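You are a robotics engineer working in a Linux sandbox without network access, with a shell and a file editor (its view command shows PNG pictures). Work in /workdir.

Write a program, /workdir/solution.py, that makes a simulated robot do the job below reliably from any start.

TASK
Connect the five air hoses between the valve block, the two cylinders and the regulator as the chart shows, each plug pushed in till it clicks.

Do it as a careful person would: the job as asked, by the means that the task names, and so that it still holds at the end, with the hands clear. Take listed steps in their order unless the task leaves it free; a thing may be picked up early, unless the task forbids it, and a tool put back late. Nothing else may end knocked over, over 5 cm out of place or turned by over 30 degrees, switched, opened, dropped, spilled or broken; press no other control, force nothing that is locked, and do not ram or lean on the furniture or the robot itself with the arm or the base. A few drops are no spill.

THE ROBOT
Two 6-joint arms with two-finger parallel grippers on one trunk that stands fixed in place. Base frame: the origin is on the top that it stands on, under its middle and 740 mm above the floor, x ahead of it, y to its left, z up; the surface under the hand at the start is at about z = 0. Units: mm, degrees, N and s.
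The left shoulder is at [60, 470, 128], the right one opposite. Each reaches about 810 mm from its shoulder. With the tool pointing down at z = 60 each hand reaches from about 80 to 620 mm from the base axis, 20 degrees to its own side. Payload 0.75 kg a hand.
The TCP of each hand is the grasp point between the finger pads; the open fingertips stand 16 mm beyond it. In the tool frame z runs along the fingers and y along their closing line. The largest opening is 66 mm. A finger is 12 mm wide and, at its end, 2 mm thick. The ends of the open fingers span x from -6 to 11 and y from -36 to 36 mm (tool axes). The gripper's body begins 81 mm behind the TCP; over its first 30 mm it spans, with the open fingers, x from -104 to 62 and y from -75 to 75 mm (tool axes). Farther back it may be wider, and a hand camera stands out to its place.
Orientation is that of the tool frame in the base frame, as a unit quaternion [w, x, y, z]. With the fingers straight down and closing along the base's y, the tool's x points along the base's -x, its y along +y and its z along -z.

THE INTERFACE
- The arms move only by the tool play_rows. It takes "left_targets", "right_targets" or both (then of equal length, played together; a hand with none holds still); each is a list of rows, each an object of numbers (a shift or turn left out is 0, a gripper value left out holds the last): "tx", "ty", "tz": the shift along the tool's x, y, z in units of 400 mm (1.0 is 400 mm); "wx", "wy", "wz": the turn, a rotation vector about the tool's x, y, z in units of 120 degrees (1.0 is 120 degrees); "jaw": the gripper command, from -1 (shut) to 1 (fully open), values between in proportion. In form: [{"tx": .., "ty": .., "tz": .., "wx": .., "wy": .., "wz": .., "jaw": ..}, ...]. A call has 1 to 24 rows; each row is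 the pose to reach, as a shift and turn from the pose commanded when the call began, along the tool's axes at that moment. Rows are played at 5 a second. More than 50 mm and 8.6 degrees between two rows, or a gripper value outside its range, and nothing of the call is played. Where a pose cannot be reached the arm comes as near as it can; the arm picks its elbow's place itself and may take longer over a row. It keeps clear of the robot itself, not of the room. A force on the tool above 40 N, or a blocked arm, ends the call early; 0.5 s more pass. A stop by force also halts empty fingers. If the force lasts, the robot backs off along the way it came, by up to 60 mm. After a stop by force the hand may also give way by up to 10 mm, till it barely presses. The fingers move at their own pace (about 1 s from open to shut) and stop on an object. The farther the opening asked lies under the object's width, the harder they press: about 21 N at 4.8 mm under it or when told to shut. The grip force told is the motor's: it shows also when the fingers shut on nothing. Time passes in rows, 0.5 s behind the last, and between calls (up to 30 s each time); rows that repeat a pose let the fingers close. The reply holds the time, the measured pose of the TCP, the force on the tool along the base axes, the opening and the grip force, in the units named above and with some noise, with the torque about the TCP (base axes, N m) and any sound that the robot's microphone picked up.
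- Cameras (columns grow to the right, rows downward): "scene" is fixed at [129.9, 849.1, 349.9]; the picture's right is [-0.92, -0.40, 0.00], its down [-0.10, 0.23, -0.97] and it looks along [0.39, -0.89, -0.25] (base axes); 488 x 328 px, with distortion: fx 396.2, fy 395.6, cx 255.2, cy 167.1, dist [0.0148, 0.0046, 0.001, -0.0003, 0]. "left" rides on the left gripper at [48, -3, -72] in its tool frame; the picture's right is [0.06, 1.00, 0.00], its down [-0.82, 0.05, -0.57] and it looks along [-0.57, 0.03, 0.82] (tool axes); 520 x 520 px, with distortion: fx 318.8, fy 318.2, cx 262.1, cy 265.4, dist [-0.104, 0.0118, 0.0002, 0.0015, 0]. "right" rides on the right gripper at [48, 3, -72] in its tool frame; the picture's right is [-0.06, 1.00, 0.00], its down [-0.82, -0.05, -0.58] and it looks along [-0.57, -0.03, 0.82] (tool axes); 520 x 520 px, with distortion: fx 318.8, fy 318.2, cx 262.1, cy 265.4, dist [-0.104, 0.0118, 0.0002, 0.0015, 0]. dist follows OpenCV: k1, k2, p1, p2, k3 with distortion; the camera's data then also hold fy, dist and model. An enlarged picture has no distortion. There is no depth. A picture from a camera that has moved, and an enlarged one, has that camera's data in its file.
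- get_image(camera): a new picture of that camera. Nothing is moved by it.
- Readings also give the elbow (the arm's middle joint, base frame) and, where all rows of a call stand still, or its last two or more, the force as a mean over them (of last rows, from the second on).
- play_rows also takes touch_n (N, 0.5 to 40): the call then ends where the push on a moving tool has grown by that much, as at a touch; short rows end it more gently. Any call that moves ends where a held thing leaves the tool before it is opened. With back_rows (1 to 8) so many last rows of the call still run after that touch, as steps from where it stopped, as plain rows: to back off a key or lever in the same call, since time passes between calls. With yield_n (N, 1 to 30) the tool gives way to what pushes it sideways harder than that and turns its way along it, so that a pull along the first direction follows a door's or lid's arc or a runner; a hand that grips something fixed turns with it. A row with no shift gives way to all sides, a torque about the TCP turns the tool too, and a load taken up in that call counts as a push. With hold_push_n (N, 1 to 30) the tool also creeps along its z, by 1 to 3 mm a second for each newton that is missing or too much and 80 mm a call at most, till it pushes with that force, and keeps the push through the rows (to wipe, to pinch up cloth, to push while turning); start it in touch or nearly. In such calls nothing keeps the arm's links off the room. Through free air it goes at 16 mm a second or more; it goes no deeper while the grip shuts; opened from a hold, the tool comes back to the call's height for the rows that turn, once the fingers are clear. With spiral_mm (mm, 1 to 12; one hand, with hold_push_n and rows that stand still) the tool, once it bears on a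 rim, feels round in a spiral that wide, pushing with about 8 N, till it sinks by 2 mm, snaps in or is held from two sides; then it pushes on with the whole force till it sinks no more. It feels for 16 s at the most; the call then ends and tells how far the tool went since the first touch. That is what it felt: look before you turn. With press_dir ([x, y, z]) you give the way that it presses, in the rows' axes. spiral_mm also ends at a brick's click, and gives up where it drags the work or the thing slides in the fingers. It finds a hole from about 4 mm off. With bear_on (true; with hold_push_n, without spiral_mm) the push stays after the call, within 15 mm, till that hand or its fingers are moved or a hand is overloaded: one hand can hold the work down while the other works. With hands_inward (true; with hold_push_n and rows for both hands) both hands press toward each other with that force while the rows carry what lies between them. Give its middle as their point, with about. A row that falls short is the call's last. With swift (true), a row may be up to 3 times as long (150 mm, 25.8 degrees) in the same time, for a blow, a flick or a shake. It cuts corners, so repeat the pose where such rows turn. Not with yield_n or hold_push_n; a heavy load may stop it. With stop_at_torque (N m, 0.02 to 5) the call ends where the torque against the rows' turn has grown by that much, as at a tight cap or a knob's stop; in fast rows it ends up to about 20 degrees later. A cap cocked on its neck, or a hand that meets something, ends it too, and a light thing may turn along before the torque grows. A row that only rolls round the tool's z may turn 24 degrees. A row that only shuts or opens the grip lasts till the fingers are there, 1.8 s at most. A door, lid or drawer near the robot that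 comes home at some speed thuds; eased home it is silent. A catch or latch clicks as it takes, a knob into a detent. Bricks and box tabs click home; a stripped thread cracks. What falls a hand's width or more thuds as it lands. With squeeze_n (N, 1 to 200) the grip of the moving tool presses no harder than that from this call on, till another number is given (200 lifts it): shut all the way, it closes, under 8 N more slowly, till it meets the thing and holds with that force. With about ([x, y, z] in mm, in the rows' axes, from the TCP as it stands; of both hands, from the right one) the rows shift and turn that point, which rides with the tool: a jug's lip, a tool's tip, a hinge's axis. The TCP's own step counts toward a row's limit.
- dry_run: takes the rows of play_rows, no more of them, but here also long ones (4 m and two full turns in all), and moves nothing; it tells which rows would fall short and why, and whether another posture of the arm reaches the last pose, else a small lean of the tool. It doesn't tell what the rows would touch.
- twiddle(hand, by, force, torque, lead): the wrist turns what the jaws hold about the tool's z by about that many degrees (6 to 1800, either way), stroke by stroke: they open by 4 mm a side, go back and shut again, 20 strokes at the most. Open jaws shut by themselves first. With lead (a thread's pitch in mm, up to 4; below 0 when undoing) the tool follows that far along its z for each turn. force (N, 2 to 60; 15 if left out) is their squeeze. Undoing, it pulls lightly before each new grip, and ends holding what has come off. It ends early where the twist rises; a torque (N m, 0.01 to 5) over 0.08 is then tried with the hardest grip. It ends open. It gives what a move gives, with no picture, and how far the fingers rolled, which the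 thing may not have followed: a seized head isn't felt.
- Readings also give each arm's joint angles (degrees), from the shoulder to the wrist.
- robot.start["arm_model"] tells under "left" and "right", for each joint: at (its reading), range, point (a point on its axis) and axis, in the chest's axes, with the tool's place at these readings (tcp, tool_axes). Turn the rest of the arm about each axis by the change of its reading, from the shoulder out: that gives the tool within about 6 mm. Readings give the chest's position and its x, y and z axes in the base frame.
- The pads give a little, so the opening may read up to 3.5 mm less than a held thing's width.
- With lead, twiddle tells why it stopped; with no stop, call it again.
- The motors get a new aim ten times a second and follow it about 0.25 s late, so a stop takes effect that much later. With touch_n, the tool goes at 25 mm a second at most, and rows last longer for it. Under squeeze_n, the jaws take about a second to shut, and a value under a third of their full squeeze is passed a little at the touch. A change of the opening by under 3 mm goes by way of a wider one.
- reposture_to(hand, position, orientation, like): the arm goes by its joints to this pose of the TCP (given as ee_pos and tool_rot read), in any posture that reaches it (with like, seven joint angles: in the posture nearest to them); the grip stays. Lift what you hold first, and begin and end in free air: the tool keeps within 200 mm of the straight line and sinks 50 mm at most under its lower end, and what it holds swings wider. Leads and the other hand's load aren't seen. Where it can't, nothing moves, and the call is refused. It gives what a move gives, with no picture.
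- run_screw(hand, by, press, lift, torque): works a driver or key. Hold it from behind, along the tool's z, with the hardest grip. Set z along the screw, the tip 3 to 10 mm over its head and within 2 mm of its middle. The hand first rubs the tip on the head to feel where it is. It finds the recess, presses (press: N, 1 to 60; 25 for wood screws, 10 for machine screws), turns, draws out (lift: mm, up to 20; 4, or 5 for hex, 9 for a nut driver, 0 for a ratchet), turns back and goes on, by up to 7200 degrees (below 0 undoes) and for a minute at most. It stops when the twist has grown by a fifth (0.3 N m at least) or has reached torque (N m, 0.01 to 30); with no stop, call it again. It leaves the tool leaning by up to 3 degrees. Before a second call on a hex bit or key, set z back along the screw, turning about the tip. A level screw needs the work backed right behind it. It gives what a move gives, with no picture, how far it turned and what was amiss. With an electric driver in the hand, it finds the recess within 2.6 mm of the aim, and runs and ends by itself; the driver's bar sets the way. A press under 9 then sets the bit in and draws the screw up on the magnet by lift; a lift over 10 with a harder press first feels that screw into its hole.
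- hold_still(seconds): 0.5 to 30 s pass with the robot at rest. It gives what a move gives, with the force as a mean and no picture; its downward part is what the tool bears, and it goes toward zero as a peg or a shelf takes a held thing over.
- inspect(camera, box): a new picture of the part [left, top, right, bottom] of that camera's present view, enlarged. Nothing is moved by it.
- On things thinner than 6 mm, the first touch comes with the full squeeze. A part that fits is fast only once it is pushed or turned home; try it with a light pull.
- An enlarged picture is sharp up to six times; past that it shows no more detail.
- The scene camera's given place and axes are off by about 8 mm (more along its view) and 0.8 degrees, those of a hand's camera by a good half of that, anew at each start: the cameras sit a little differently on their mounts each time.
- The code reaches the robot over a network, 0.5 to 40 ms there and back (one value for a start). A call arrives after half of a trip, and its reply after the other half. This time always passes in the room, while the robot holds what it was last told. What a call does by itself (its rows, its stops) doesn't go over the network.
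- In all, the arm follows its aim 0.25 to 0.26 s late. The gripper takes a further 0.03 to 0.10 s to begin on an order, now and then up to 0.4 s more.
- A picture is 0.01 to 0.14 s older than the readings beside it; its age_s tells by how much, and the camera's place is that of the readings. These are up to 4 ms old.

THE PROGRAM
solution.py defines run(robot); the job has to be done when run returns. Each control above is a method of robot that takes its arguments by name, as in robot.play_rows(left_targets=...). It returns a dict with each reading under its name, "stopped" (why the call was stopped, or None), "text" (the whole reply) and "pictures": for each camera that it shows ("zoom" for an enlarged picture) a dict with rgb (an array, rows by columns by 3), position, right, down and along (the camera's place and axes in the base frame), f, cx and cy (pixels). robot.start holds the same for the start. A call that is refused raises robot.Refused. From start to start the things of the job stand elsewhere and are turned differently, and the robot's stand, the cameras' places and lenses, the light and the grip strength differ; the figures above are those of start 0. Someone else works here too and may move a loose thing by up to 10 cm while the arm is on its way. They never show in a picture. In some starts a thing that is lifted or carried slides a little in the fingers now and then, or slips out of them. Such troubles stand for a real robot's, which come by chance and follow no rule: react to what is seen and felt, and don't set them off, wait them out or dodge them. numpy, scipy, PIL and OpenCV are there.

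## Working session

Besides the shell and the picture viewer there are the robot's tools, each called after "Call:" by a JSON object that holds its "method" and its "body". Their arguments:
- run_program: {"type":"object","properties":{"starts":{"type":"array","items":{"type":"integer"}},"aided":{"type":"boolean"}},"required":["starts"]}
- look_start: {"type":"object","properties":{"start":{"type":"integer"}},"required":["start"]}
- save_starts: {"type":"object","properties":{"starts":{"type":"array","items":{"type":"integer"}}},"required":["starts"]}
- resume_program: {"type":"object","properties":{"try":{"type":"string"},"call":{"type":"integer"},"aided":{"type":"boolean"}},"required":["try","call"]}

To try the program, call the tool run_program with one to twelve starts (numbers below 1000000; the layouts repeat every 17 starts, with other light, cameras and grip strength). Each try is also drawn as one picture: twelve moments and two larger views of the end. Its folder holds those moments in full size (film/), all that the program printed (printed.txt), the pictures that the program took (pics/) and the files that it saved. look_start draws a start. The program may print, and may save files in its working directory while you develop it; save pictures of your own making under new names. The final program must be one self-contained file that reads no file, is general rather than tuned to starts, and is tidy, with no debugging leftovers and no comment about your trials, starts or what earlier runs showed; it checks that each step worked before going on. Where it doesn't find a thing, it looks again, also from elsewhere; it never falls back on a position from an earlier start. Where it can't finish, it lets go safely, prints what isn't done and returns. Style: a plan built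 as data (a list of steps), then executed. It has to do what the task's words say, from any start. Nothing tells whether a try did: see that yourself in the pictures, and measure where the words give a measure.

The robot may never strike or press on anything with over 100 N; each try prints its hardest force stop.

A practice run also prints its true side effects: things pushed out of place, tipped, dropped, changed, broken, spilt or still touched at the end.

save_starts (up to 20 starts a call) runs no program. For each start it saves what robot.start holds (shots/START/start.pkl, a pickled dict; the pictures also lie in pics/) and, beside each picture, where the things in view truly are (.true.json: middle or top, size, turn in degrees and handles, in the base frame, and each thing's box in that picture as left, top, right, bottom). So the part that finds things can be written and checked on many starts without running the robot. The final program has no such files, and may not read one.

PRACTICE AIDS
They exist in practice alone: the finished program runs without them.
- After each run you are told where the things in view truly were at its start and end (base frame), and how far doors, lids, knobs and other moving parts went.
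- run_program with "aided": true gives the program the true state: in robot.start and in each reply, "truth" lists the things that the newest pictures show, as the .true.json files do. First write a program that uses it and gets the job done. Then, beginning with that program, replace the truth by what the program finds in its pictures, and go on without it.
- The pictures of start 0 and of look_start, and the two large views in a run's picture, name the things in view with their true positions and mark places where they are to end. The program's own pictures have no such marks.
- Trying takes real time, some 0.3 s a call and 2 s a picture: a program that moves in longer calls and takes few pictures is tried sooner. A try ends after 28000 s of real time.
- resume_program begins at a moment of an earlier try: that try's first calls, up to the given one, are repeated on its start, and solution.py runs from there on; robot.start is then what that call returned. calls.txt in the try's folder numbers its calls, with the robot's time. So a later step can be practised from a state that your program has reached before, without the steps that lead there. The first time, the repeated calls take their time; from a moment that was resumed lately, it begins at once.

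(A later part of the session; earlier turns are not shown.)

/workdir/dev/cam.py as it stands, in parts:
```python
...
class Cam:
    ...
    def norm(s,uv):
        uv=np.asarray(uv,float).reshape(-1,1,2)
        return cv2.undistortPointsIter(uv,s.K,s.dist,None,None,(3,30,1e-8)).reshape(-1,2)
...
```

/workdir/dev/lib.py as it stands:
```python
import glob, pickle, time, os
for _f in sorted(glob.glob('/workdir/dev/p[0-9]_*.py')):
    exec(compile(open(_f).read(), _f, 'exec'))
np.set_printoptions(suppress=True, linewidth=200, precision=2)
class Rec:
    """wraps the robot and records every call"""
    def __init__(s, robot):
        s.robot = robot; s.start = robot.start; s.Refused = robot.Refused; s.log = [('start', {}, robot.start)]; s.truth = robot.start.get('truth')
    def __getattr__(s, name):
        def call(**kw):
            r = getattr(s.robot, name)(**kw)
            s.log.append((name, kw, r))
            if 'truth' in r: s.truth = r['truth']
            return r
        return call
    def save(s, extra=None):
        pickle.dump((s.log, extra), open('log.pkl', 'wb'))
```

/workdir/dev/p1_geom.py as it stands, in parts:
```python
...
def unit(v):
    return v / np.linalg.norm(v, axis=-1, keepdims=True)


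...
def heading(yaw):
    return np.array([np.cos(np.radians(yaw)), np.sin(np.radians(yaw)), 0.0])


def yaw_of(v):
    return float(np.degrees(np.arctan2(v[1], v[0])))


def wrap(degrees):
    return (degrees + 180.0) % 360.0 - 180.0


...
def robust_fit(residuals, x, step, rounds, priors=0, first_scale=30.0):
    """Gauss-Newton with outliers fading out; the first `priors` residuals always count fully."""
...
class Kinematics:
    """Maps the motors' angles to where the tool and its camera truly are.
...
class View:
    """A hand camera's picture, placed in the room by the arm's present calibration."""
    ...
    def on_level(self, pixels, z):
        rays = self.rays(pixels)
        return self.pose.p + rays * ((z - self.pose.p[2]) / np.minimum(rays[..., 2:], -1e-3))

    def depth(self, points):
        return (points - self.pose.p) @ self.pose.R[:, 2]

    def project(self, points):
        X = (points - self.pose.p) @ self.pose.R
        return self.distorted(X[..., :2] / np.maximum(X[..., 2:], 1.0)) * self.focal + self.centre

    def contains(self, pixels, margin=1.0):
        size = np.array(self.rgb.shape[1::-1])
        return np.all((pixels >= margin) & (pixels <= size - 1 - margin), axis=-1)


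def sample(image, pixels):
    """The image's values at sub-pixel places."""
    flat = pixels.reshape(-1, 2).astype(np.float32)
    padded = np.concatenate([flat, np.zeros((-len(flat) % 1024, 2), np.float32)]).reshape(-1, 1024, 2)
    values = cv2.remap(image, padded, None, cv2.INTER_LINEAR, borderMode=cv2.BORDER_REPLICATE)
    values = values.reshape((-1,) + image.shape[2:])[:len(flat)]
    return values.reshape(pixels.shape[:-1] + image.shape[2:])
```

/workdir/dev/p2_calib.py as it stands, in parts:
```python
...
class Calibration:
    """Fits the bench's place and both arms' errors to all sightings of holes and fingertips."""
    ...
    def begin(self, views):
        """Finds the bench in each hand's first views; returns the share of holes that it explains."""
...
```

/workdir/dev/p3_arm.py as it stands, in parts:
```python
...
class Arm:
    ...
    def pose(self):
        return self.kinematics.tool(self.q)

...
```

View /workdir/v/m.png

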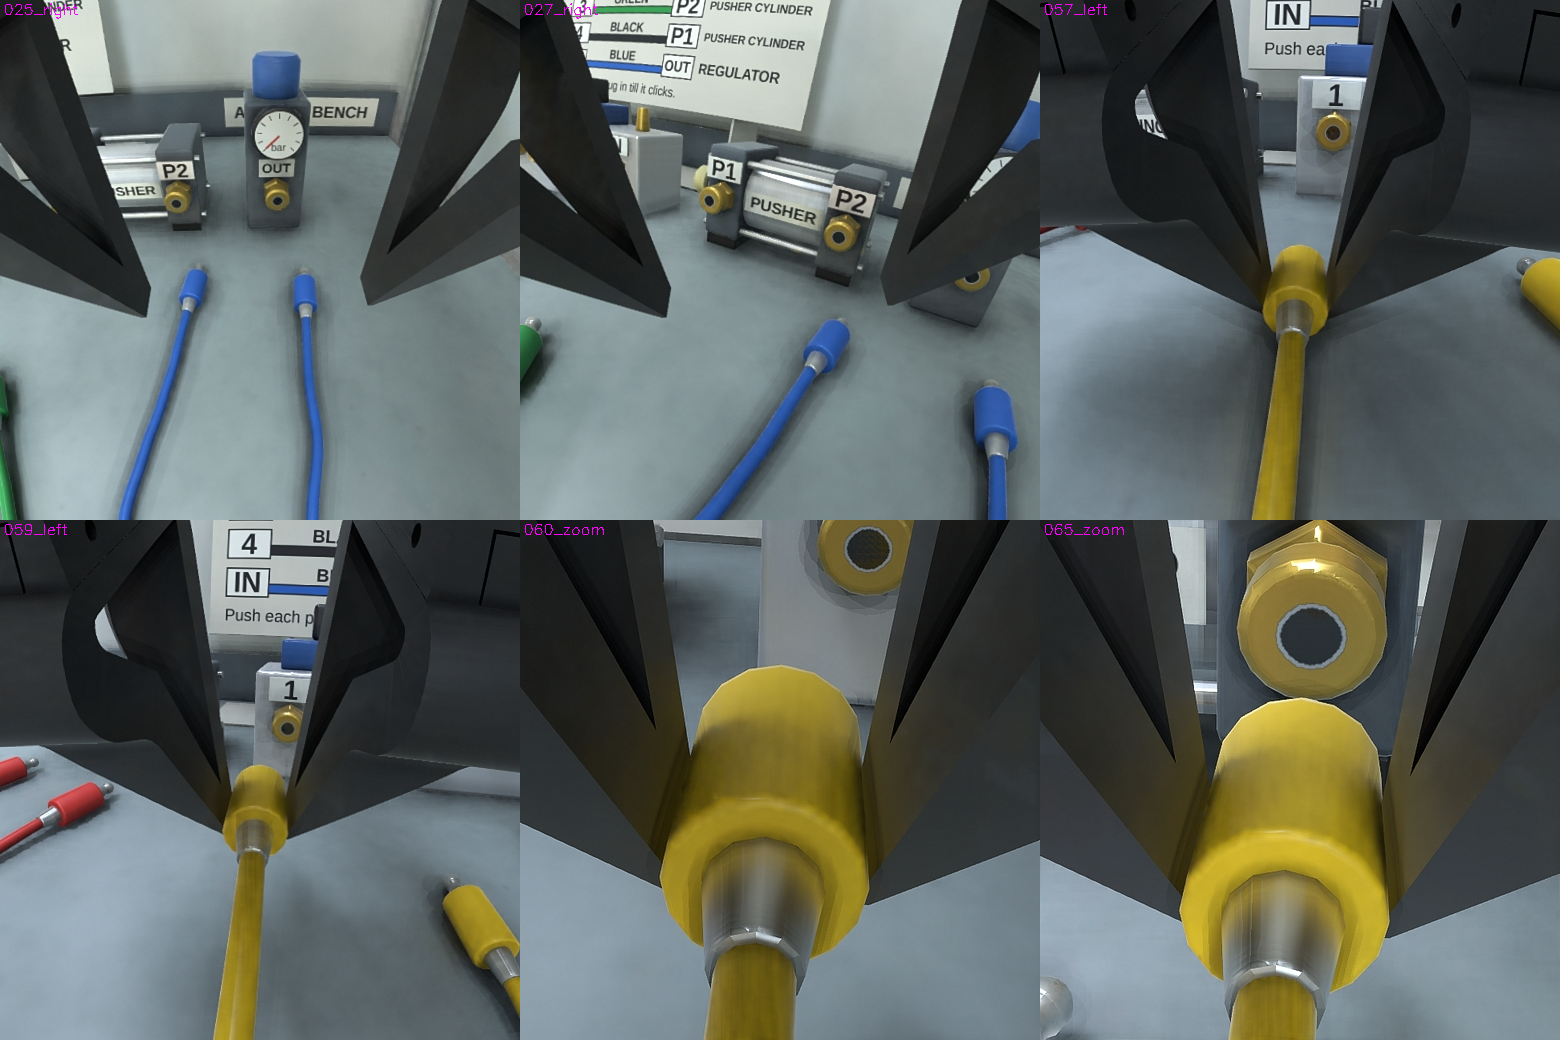

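```bash
cd /workdir; cat > dev/p4_plugs.py <<'E'


# ---------------------------------------------------------------- seeing plugs

SLEEVE_RADIUS, SLEEVE_HALF = 8.4, 13.4
LYING_HEIGHT = 8.5
# Each colour's shares of red, green and blue, taking the table as grey.
HUES = {"yellow": (0.50, 0.40, 0.10), "red": (0.61, 0.20, 0.19), "green": (0.23, 0.49, 0.28),
        "blue": (0.18, 0.29, 0.53)}

Plug = namedtuple("Plug", "colour p axis")  # the sleeve's middle and the way that the stem points


class Eye:
    """What stays the same in a hand camera's pictures: the table's colour and the open fingers."""

    def __init__(self, views):
        light = np.percentile([view.rgb.max(2) for view in views], 75, axis=0)
        near = np.concatenate([view.rgb[:190:4, ::4].reshape(-1, 3) for view in views])
        self.table = np.median(near, axis=0).astype(np.float32)
        dark = cv2.morphologyEx((light < 0.55 * self.table.max()).astype(np.uint8), cv2.MORPH_OPEN, np.ones((5, 5)))
        _, labels, stats, _ = cv2.connectedComponentsWithStats(dark)
        fingers = np.zeros_like(dark)
        for label in 1 + np.flatnonzero(stats[1:, cv2.CC_STAT_AREA] > 4000):
            cv2.fillConvexPoly(fingers, cv2.convexHull(np.argwhere(labels == label)[:, ::-1].astype(np.int32)), 1)
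        self.fingers = cv2.dilate(fingers, np.ones((7, 7))).astype(np.float32)

    def likeness(self, view, colour):
        """How much (0 to 1) each pixel has of a hose's colour."""
        image = cv2.GaussianBlur(view.rgb.astype(np.float32), (0, 0), 0.6) / self.table
        level = image.mean(2)
        tint = (image + 0.03) / (3 * level[..., None] + 0.09) - 1 / 3
        if colour == "black":
            return np.clip((0.68 - level) / 0.3, 0, 1) * np.clip((0.12 - np.linalg.norm(tint, axis=2)) / 0.04, 0, 1)
        hue = np.array(HUES[colour], np.float32) - 1 / 3
        along = tint @ hue / (hue @ hue)
        across = np.linalg.norm(tint - along[..., None] * hue, axis=2) / np.linalg.norm(hue)
        return np.clip((along - 0.1) / 0.75, 0, 1) * np.clip((0.25 + 0.3 * along - across) / 0.15, 0, 1)


def direction(yaw, pitch):
    yaw, pitch = np.radians(yaw), np.radians(pitch)
    return np.stack([np.cos(yaw) * np.cos(pitch), np.sin(yaw) * np.cos(pitch), np.sin(pitch) + 0 * yaw], -1)


def angles_of(axis):
    return yaw_of(axis), float(np.degrees(np.arcsin(axis[2])))


def outline(view, p, axis, ferrule=False):
    """Points of a plug's outline in a view, their normals away from its colour and the px per mm."""
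    p, axis = p[..., None, :], axis[..., None, :]
    apart = view.pose.p - p
    along = np.sum(apart * axis, -1, keepdims=True)
    across = apart - along * axis
    near, side = unit(across), np.cross(axis, unit(across))
    flank = np.arccos(np.minimum(SLEEVE_RADIUS / np.linalg.norm(across, axis=-1, keepdims=True), 1))
    places, arc = np.linspace(-0.8, 0.8, 8)[:, None] * SLEEVE_HALF, np.radians(np.linspace(-70, 70, 8))[:, None]
    parts = [(places, SLEEVE_RADIUS, way * flank, 0, 1) for way in (1, -1)]
    parts += [(end * SLEEVE_HALF, SLEEVE_RADIUS, arc + np.pi * (end * along > SLEEVE_HALF), 1, 1) for end in (1, -1)]
    if ferrule:
        parts += [(-SLEEVE_HALF, 4.8, arc, 1, -1), (-23.5, 3.0, arc, 1, 1)]
    pixels, normals = [], []
    for place, radius, angle, is_rim, way in parts:
        middle, radial = p + place * axis, near * np.cos(angle) + side * np.sin(angle)
        point = middle + radius * radial
        pixel = view.project(point)
        tangent = view.project(point + 0.1 * (np.cross(axis, radial) if is_rim else axis)) - pixel
        normal = unit(tangent[..., ::-1] * [1, -1])
        inward = view.project(p if radius == SLEEVE_RADIUS else middle) - pixel
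        pixels.append(pixel)
        normals.append(-way * normal * np.sign(np.sum(normal * inward, -1, keepdims=True)))
    return np.concatenate(pixels, -2), np.concatenate(normals, -2), view.focal[0] / view.depth(p)[..., None]


def contrast(view, likeness, p, axis, ferrule=False):
    """For each point of the outline, how much more of the colour lies just inside than outside."""
    pixels, normals, scale = outline(view, p, axis, ferrule)
    reach = normals * np.maximum(1.5 * scale, 1.8)
    return sample(likeness, pixels - reach) - sample(likeness, pixels + reach)


def find_edges(view, likeness, p, axis, reach, ferrule):
    """Where the colour ends near each point of the outline: pixels, normals and which were found."""
    pixels, normals, scale = outline(view, p, axis, ferrule)
    step = max(0.2 * scale.item(), 0.5)
    offsets = np.arange(-1, 2)[-1] * step * np.arange(-round(reach * scale.item() / step) - 3,
                                                       round(reach * scale.item() / step) + 4)
    profile = sample(likeness, pixels[:, None] + offsets[:, None] * normals[:, None])
    drop = profile[:, :-6] - profile[:, 6:]
    best = drop.argmax(1)
    window = np.take_along_axis(profile, best[:, None] + np.arange(7), 1)
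    fall = np.maximum(-np.diff(window), 0) + 1e-6
    place = offsets[best] + step * (fall @ np.arange(0.5, 6)) / fall.sum(1)
    return pixels + place[:, None] * normals, normals, drop.max(1) > 0.3


def fit_plug(sights, guess, priors, ferrule=False):
    """Fits a plug to its edges in (view, likeness) pairs; gives it and each view's share of outline."""
    x = np.r_[guess.p, angles_of(guess.axis)]

    def misses(x):
        for (view, _), (edges, normals, found) in zip(sights, seen):
            pixels, _, scale = outline(view, x[:3], direction(*x[3:]), ferrule)
            yield np.sum((pixels - edges) * normals, 1)[found] / max(0.12 * scale.item(), 0.35)

    def residuals(x):
        return np.concatenate([priors(x[:3], direction(*x[3:])), *misses(x)])

    for reach in (3.0, 1.5, 1.0):
        seen = [find_edges(view, likeness, x[:3], direction(*x[3:]), reach, ferrule) for view, likeness in sights]
        x = robust_fit(residuals, x, 1e-3, 3, len(priors(guess.p, guess.axis)), 3 * reach)
    shares = [np.sum(np.abs(miss) < 3) / len(found) for miss, (_, _, found) in zip(misses(x), seen)]
    return Plug(guess.colour, x[:3], direction(*x[3:])), shares


def lying_near(guess):
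    """What is known beforehand of a plug that lies on the table."""
    def priors(p, axis):
        return np.r_[(p[:2] - guess.p[:2]) / 10, (p[2] - LYING_HEIGHT) / 1.0, axis[2] / 0.03,
                     (axis[:2] - guess.axis[:2]) / 0.5]
    return priors


def find_plugs(view, eye, colour, may_lie):
    """The plugs of a colour that lie on the table in a view, each with the share seen of its outline."""
    likeness = eye.likeness(view, colour) * (1 - eye.fingers)
    thickness = cv2.distanceTransform((likeness > 0.5).astype(np.uint8), cv2.DIST_L2, 5)
    peaks = np.argwhere((thickness >= 3) & (thickness == cv2.dilate(thickness, np.ones((7, 7)))))
    places = view.on_level(peaks[:, ::-1], LYING_HEIGHT)
    radii = thickness[tuple(peaks.T)] * view.depth(places) / view.focal[0]
    likely = (radii > 4.8) & (radii < 14) & (view.depth(places) < 450) & may_lie(places)
    shifts = np.array([(x, y, 0) for x in range(-10, 11, 2) for y in range(-10, 11, 2)], float)[:, None]
    axes = direction(np.arange(-90, 90, 10.0), 0.0)
    tried, found = [], []
    for place in places[likely][np.argsort(-radii[likely])]:
        if len(tried) == 12 or any(np.linalg.norm(place - other) < 9 for other in tried):
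            continue
        tried.append(place)
        scores = contrast(view, likeness, *np.broadcast_arrays(place + shifts, axes)).mean(-1)
        i, j = np.unravel_index(scores.argmax(), scores.shape)
        if scores[i, j] < 0.3:
            continue
        guess = Plug(colour, place + shifts[i, 0], axes[j])
        plug, (share,) = fit_plug([(view, likeness)], guess, lying_near(guess))
        if share > 0.5 and all(np.linalg.norm(plug.p - other.p) > 12 for other, _ in found):
            found.append((plug._replace(axis=plug.axis * facing(view, likeness, plug)), share))
    return found


def facing(view, likeness, plug):
    """1 if the plug points away from its hose, -1 if it is the wrong way round."""
    side = unit(np.cross(UP, plug.axis))
    lengths, bends = np.linspace(28, 46, 7)[:, None], np.linspace(-0.25, 0.25, 9)[:, None, None]
    hose = []
    for way in (-1, 1):
        pixels = view.project(plug.p + way * lengths * plug.axis + bends * (lengths - 18) * side - UP)
        hose.append((sample(likeness, pixels) * view.contains(pixels)).mean(1).max())
    return 1.0 if hose[0] - hose[1] + 0.2 * plug.axis[0] > 0 else -1.0


def find_held_plug(view, eye, guess):
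    """Measures the plug between the fingers; gives it and the share seen of its outline."""
    likeness, tool = eye.likeness(view, guess.colour), view.tool
    x, y, z = tool.R.T
    flat = unit(guess.axis - y * (guess.axis @ y))
    middle = guess.p - y * ((guess.p - tool.p) @ y)
    steps = np.arange(-12, 12.1, 1.0)
    places = middle + (steps[:, None, None] * x + steps[:, None] * z).reshape(-1, 1, 3)
    tilts = np.radians(np.arange(-32, 33, 4.0))[:, None]
    axes = flat * np.cos(tilts) + np.cross(y, flat) * np.sin(tilts)
    scores = contrast(view, likeness, *np.broadcast_arrays(places, axes), ferrule=True).mean(-1)
    scores -= 0.004 * np.linalg.norm(places - middle, axis=2) + 0.1 * np.abs(tilts.T)
    i, j = np.unravel_index(scores.argmax(), scores.shape)

    def priors(p, axis):
        return np.r_[(p - tool.p) @ y / 0.5, axis @ y / 0.01, (p - places[i, 0]) / 3, (axis - axes[j]) / 0.1]

    plug, (share,) = fit_plug([(view, likeness)], Plug(guess.colour, places[i, 0], axes[j]), priors, ferrule=True)
    return plug, share
E
cat > dev/t1.py <<'E'
import sys; sys.path.insert(0,'/workdir/dev')
from lib import *
CAL={0:([-0.1,.2,-.3,0,-1.7,-1.6,-6.4,2,-2,-.2,-.2,0,1.6,-2.8,.4,0,-.6,0],[-.5,.2,.1,2.1,2.2,-1.3,9.7,-2.2,-.9,.2,-.4,-.1,.2,-3.7,5,-.2,.2,0])}
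for s in (0,1,2):
    log=pickle.load(open(f'runs/004_start{s}/log.pkl','rb'))
    st=log[0]['r']; kin={k:Kinematics(st,k) for k in SIDES}
    views={k:[View(e['r']['pictures'][k],kin[k]) for e in log if e['kind']=='pic' and e['cam']==k] for k in SIDES}
    cal=Calibration(kin); print('share',cal.begin(views),cal.bench)
    T=[t for t in st['truth'] if 'plug' in t['name']]
    t0=time.time(); n=0; errs=[]; miss=0
    for k in SIDES:
        eye=Eye(views[k]); print(eye.table, eye.fingers.mean())
        for vi,v in enumerate(views[k]):
            v.place(); n+=1
            for col in CHART:
                F=find_plugs(v,eye,col,lambda P:(P[:,0]<cal.bench[0]+5)&(P[:,0]>150)&(abs(P[:,1])<550))
                own=[t for t in T if t['name'].startswith(col)]
                hit=set()
                for p,sh in F:
                    t=min(own,key=lambda t:np.linalg.norm(t['centre']-p.p)); d=heading(t['yaw']+90); c=np.array(t['centre'])-1.5*d
                    e=np.r_[(p.p-c)@d,(p.p-c)@np.cross(UP,d),p.p[2]-8.5,wrap(yaw_of(p.axis)-t['yaw']-90),angles_of(p.axis)[1]]
                    if np.abs(e[:3]).max()>3 or abs(e[3])>6: print('BAD',s,k,vi,col,p.p,e,sh,round(v.depth(p.p)))
                    else: errs.append(e); hit.add(id(t))
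                for t in own:
                    px=v.project(np.array(t['centre'],float)+np.array([[0,0,0],[14,0,0],[-14,0,0],[0,9,0],[0,-9,0]]))
                    if id(t) not in hit and v.contains(px,5).all() and sample(eye.fingers,px).max()==0 and 0<v.depth(np.array(t['centre']))<400: print('MISS',s,k,vi,col,t['centre'],round(v.depth(np.array(t['centre']))))
    errs=np.array(errs); print(len(errs),'mean',errs.mean(0),'sd',errs.std(0),'time/view',(time.time()-t0)/n)
E
python3 dev/t1.py
```

```text
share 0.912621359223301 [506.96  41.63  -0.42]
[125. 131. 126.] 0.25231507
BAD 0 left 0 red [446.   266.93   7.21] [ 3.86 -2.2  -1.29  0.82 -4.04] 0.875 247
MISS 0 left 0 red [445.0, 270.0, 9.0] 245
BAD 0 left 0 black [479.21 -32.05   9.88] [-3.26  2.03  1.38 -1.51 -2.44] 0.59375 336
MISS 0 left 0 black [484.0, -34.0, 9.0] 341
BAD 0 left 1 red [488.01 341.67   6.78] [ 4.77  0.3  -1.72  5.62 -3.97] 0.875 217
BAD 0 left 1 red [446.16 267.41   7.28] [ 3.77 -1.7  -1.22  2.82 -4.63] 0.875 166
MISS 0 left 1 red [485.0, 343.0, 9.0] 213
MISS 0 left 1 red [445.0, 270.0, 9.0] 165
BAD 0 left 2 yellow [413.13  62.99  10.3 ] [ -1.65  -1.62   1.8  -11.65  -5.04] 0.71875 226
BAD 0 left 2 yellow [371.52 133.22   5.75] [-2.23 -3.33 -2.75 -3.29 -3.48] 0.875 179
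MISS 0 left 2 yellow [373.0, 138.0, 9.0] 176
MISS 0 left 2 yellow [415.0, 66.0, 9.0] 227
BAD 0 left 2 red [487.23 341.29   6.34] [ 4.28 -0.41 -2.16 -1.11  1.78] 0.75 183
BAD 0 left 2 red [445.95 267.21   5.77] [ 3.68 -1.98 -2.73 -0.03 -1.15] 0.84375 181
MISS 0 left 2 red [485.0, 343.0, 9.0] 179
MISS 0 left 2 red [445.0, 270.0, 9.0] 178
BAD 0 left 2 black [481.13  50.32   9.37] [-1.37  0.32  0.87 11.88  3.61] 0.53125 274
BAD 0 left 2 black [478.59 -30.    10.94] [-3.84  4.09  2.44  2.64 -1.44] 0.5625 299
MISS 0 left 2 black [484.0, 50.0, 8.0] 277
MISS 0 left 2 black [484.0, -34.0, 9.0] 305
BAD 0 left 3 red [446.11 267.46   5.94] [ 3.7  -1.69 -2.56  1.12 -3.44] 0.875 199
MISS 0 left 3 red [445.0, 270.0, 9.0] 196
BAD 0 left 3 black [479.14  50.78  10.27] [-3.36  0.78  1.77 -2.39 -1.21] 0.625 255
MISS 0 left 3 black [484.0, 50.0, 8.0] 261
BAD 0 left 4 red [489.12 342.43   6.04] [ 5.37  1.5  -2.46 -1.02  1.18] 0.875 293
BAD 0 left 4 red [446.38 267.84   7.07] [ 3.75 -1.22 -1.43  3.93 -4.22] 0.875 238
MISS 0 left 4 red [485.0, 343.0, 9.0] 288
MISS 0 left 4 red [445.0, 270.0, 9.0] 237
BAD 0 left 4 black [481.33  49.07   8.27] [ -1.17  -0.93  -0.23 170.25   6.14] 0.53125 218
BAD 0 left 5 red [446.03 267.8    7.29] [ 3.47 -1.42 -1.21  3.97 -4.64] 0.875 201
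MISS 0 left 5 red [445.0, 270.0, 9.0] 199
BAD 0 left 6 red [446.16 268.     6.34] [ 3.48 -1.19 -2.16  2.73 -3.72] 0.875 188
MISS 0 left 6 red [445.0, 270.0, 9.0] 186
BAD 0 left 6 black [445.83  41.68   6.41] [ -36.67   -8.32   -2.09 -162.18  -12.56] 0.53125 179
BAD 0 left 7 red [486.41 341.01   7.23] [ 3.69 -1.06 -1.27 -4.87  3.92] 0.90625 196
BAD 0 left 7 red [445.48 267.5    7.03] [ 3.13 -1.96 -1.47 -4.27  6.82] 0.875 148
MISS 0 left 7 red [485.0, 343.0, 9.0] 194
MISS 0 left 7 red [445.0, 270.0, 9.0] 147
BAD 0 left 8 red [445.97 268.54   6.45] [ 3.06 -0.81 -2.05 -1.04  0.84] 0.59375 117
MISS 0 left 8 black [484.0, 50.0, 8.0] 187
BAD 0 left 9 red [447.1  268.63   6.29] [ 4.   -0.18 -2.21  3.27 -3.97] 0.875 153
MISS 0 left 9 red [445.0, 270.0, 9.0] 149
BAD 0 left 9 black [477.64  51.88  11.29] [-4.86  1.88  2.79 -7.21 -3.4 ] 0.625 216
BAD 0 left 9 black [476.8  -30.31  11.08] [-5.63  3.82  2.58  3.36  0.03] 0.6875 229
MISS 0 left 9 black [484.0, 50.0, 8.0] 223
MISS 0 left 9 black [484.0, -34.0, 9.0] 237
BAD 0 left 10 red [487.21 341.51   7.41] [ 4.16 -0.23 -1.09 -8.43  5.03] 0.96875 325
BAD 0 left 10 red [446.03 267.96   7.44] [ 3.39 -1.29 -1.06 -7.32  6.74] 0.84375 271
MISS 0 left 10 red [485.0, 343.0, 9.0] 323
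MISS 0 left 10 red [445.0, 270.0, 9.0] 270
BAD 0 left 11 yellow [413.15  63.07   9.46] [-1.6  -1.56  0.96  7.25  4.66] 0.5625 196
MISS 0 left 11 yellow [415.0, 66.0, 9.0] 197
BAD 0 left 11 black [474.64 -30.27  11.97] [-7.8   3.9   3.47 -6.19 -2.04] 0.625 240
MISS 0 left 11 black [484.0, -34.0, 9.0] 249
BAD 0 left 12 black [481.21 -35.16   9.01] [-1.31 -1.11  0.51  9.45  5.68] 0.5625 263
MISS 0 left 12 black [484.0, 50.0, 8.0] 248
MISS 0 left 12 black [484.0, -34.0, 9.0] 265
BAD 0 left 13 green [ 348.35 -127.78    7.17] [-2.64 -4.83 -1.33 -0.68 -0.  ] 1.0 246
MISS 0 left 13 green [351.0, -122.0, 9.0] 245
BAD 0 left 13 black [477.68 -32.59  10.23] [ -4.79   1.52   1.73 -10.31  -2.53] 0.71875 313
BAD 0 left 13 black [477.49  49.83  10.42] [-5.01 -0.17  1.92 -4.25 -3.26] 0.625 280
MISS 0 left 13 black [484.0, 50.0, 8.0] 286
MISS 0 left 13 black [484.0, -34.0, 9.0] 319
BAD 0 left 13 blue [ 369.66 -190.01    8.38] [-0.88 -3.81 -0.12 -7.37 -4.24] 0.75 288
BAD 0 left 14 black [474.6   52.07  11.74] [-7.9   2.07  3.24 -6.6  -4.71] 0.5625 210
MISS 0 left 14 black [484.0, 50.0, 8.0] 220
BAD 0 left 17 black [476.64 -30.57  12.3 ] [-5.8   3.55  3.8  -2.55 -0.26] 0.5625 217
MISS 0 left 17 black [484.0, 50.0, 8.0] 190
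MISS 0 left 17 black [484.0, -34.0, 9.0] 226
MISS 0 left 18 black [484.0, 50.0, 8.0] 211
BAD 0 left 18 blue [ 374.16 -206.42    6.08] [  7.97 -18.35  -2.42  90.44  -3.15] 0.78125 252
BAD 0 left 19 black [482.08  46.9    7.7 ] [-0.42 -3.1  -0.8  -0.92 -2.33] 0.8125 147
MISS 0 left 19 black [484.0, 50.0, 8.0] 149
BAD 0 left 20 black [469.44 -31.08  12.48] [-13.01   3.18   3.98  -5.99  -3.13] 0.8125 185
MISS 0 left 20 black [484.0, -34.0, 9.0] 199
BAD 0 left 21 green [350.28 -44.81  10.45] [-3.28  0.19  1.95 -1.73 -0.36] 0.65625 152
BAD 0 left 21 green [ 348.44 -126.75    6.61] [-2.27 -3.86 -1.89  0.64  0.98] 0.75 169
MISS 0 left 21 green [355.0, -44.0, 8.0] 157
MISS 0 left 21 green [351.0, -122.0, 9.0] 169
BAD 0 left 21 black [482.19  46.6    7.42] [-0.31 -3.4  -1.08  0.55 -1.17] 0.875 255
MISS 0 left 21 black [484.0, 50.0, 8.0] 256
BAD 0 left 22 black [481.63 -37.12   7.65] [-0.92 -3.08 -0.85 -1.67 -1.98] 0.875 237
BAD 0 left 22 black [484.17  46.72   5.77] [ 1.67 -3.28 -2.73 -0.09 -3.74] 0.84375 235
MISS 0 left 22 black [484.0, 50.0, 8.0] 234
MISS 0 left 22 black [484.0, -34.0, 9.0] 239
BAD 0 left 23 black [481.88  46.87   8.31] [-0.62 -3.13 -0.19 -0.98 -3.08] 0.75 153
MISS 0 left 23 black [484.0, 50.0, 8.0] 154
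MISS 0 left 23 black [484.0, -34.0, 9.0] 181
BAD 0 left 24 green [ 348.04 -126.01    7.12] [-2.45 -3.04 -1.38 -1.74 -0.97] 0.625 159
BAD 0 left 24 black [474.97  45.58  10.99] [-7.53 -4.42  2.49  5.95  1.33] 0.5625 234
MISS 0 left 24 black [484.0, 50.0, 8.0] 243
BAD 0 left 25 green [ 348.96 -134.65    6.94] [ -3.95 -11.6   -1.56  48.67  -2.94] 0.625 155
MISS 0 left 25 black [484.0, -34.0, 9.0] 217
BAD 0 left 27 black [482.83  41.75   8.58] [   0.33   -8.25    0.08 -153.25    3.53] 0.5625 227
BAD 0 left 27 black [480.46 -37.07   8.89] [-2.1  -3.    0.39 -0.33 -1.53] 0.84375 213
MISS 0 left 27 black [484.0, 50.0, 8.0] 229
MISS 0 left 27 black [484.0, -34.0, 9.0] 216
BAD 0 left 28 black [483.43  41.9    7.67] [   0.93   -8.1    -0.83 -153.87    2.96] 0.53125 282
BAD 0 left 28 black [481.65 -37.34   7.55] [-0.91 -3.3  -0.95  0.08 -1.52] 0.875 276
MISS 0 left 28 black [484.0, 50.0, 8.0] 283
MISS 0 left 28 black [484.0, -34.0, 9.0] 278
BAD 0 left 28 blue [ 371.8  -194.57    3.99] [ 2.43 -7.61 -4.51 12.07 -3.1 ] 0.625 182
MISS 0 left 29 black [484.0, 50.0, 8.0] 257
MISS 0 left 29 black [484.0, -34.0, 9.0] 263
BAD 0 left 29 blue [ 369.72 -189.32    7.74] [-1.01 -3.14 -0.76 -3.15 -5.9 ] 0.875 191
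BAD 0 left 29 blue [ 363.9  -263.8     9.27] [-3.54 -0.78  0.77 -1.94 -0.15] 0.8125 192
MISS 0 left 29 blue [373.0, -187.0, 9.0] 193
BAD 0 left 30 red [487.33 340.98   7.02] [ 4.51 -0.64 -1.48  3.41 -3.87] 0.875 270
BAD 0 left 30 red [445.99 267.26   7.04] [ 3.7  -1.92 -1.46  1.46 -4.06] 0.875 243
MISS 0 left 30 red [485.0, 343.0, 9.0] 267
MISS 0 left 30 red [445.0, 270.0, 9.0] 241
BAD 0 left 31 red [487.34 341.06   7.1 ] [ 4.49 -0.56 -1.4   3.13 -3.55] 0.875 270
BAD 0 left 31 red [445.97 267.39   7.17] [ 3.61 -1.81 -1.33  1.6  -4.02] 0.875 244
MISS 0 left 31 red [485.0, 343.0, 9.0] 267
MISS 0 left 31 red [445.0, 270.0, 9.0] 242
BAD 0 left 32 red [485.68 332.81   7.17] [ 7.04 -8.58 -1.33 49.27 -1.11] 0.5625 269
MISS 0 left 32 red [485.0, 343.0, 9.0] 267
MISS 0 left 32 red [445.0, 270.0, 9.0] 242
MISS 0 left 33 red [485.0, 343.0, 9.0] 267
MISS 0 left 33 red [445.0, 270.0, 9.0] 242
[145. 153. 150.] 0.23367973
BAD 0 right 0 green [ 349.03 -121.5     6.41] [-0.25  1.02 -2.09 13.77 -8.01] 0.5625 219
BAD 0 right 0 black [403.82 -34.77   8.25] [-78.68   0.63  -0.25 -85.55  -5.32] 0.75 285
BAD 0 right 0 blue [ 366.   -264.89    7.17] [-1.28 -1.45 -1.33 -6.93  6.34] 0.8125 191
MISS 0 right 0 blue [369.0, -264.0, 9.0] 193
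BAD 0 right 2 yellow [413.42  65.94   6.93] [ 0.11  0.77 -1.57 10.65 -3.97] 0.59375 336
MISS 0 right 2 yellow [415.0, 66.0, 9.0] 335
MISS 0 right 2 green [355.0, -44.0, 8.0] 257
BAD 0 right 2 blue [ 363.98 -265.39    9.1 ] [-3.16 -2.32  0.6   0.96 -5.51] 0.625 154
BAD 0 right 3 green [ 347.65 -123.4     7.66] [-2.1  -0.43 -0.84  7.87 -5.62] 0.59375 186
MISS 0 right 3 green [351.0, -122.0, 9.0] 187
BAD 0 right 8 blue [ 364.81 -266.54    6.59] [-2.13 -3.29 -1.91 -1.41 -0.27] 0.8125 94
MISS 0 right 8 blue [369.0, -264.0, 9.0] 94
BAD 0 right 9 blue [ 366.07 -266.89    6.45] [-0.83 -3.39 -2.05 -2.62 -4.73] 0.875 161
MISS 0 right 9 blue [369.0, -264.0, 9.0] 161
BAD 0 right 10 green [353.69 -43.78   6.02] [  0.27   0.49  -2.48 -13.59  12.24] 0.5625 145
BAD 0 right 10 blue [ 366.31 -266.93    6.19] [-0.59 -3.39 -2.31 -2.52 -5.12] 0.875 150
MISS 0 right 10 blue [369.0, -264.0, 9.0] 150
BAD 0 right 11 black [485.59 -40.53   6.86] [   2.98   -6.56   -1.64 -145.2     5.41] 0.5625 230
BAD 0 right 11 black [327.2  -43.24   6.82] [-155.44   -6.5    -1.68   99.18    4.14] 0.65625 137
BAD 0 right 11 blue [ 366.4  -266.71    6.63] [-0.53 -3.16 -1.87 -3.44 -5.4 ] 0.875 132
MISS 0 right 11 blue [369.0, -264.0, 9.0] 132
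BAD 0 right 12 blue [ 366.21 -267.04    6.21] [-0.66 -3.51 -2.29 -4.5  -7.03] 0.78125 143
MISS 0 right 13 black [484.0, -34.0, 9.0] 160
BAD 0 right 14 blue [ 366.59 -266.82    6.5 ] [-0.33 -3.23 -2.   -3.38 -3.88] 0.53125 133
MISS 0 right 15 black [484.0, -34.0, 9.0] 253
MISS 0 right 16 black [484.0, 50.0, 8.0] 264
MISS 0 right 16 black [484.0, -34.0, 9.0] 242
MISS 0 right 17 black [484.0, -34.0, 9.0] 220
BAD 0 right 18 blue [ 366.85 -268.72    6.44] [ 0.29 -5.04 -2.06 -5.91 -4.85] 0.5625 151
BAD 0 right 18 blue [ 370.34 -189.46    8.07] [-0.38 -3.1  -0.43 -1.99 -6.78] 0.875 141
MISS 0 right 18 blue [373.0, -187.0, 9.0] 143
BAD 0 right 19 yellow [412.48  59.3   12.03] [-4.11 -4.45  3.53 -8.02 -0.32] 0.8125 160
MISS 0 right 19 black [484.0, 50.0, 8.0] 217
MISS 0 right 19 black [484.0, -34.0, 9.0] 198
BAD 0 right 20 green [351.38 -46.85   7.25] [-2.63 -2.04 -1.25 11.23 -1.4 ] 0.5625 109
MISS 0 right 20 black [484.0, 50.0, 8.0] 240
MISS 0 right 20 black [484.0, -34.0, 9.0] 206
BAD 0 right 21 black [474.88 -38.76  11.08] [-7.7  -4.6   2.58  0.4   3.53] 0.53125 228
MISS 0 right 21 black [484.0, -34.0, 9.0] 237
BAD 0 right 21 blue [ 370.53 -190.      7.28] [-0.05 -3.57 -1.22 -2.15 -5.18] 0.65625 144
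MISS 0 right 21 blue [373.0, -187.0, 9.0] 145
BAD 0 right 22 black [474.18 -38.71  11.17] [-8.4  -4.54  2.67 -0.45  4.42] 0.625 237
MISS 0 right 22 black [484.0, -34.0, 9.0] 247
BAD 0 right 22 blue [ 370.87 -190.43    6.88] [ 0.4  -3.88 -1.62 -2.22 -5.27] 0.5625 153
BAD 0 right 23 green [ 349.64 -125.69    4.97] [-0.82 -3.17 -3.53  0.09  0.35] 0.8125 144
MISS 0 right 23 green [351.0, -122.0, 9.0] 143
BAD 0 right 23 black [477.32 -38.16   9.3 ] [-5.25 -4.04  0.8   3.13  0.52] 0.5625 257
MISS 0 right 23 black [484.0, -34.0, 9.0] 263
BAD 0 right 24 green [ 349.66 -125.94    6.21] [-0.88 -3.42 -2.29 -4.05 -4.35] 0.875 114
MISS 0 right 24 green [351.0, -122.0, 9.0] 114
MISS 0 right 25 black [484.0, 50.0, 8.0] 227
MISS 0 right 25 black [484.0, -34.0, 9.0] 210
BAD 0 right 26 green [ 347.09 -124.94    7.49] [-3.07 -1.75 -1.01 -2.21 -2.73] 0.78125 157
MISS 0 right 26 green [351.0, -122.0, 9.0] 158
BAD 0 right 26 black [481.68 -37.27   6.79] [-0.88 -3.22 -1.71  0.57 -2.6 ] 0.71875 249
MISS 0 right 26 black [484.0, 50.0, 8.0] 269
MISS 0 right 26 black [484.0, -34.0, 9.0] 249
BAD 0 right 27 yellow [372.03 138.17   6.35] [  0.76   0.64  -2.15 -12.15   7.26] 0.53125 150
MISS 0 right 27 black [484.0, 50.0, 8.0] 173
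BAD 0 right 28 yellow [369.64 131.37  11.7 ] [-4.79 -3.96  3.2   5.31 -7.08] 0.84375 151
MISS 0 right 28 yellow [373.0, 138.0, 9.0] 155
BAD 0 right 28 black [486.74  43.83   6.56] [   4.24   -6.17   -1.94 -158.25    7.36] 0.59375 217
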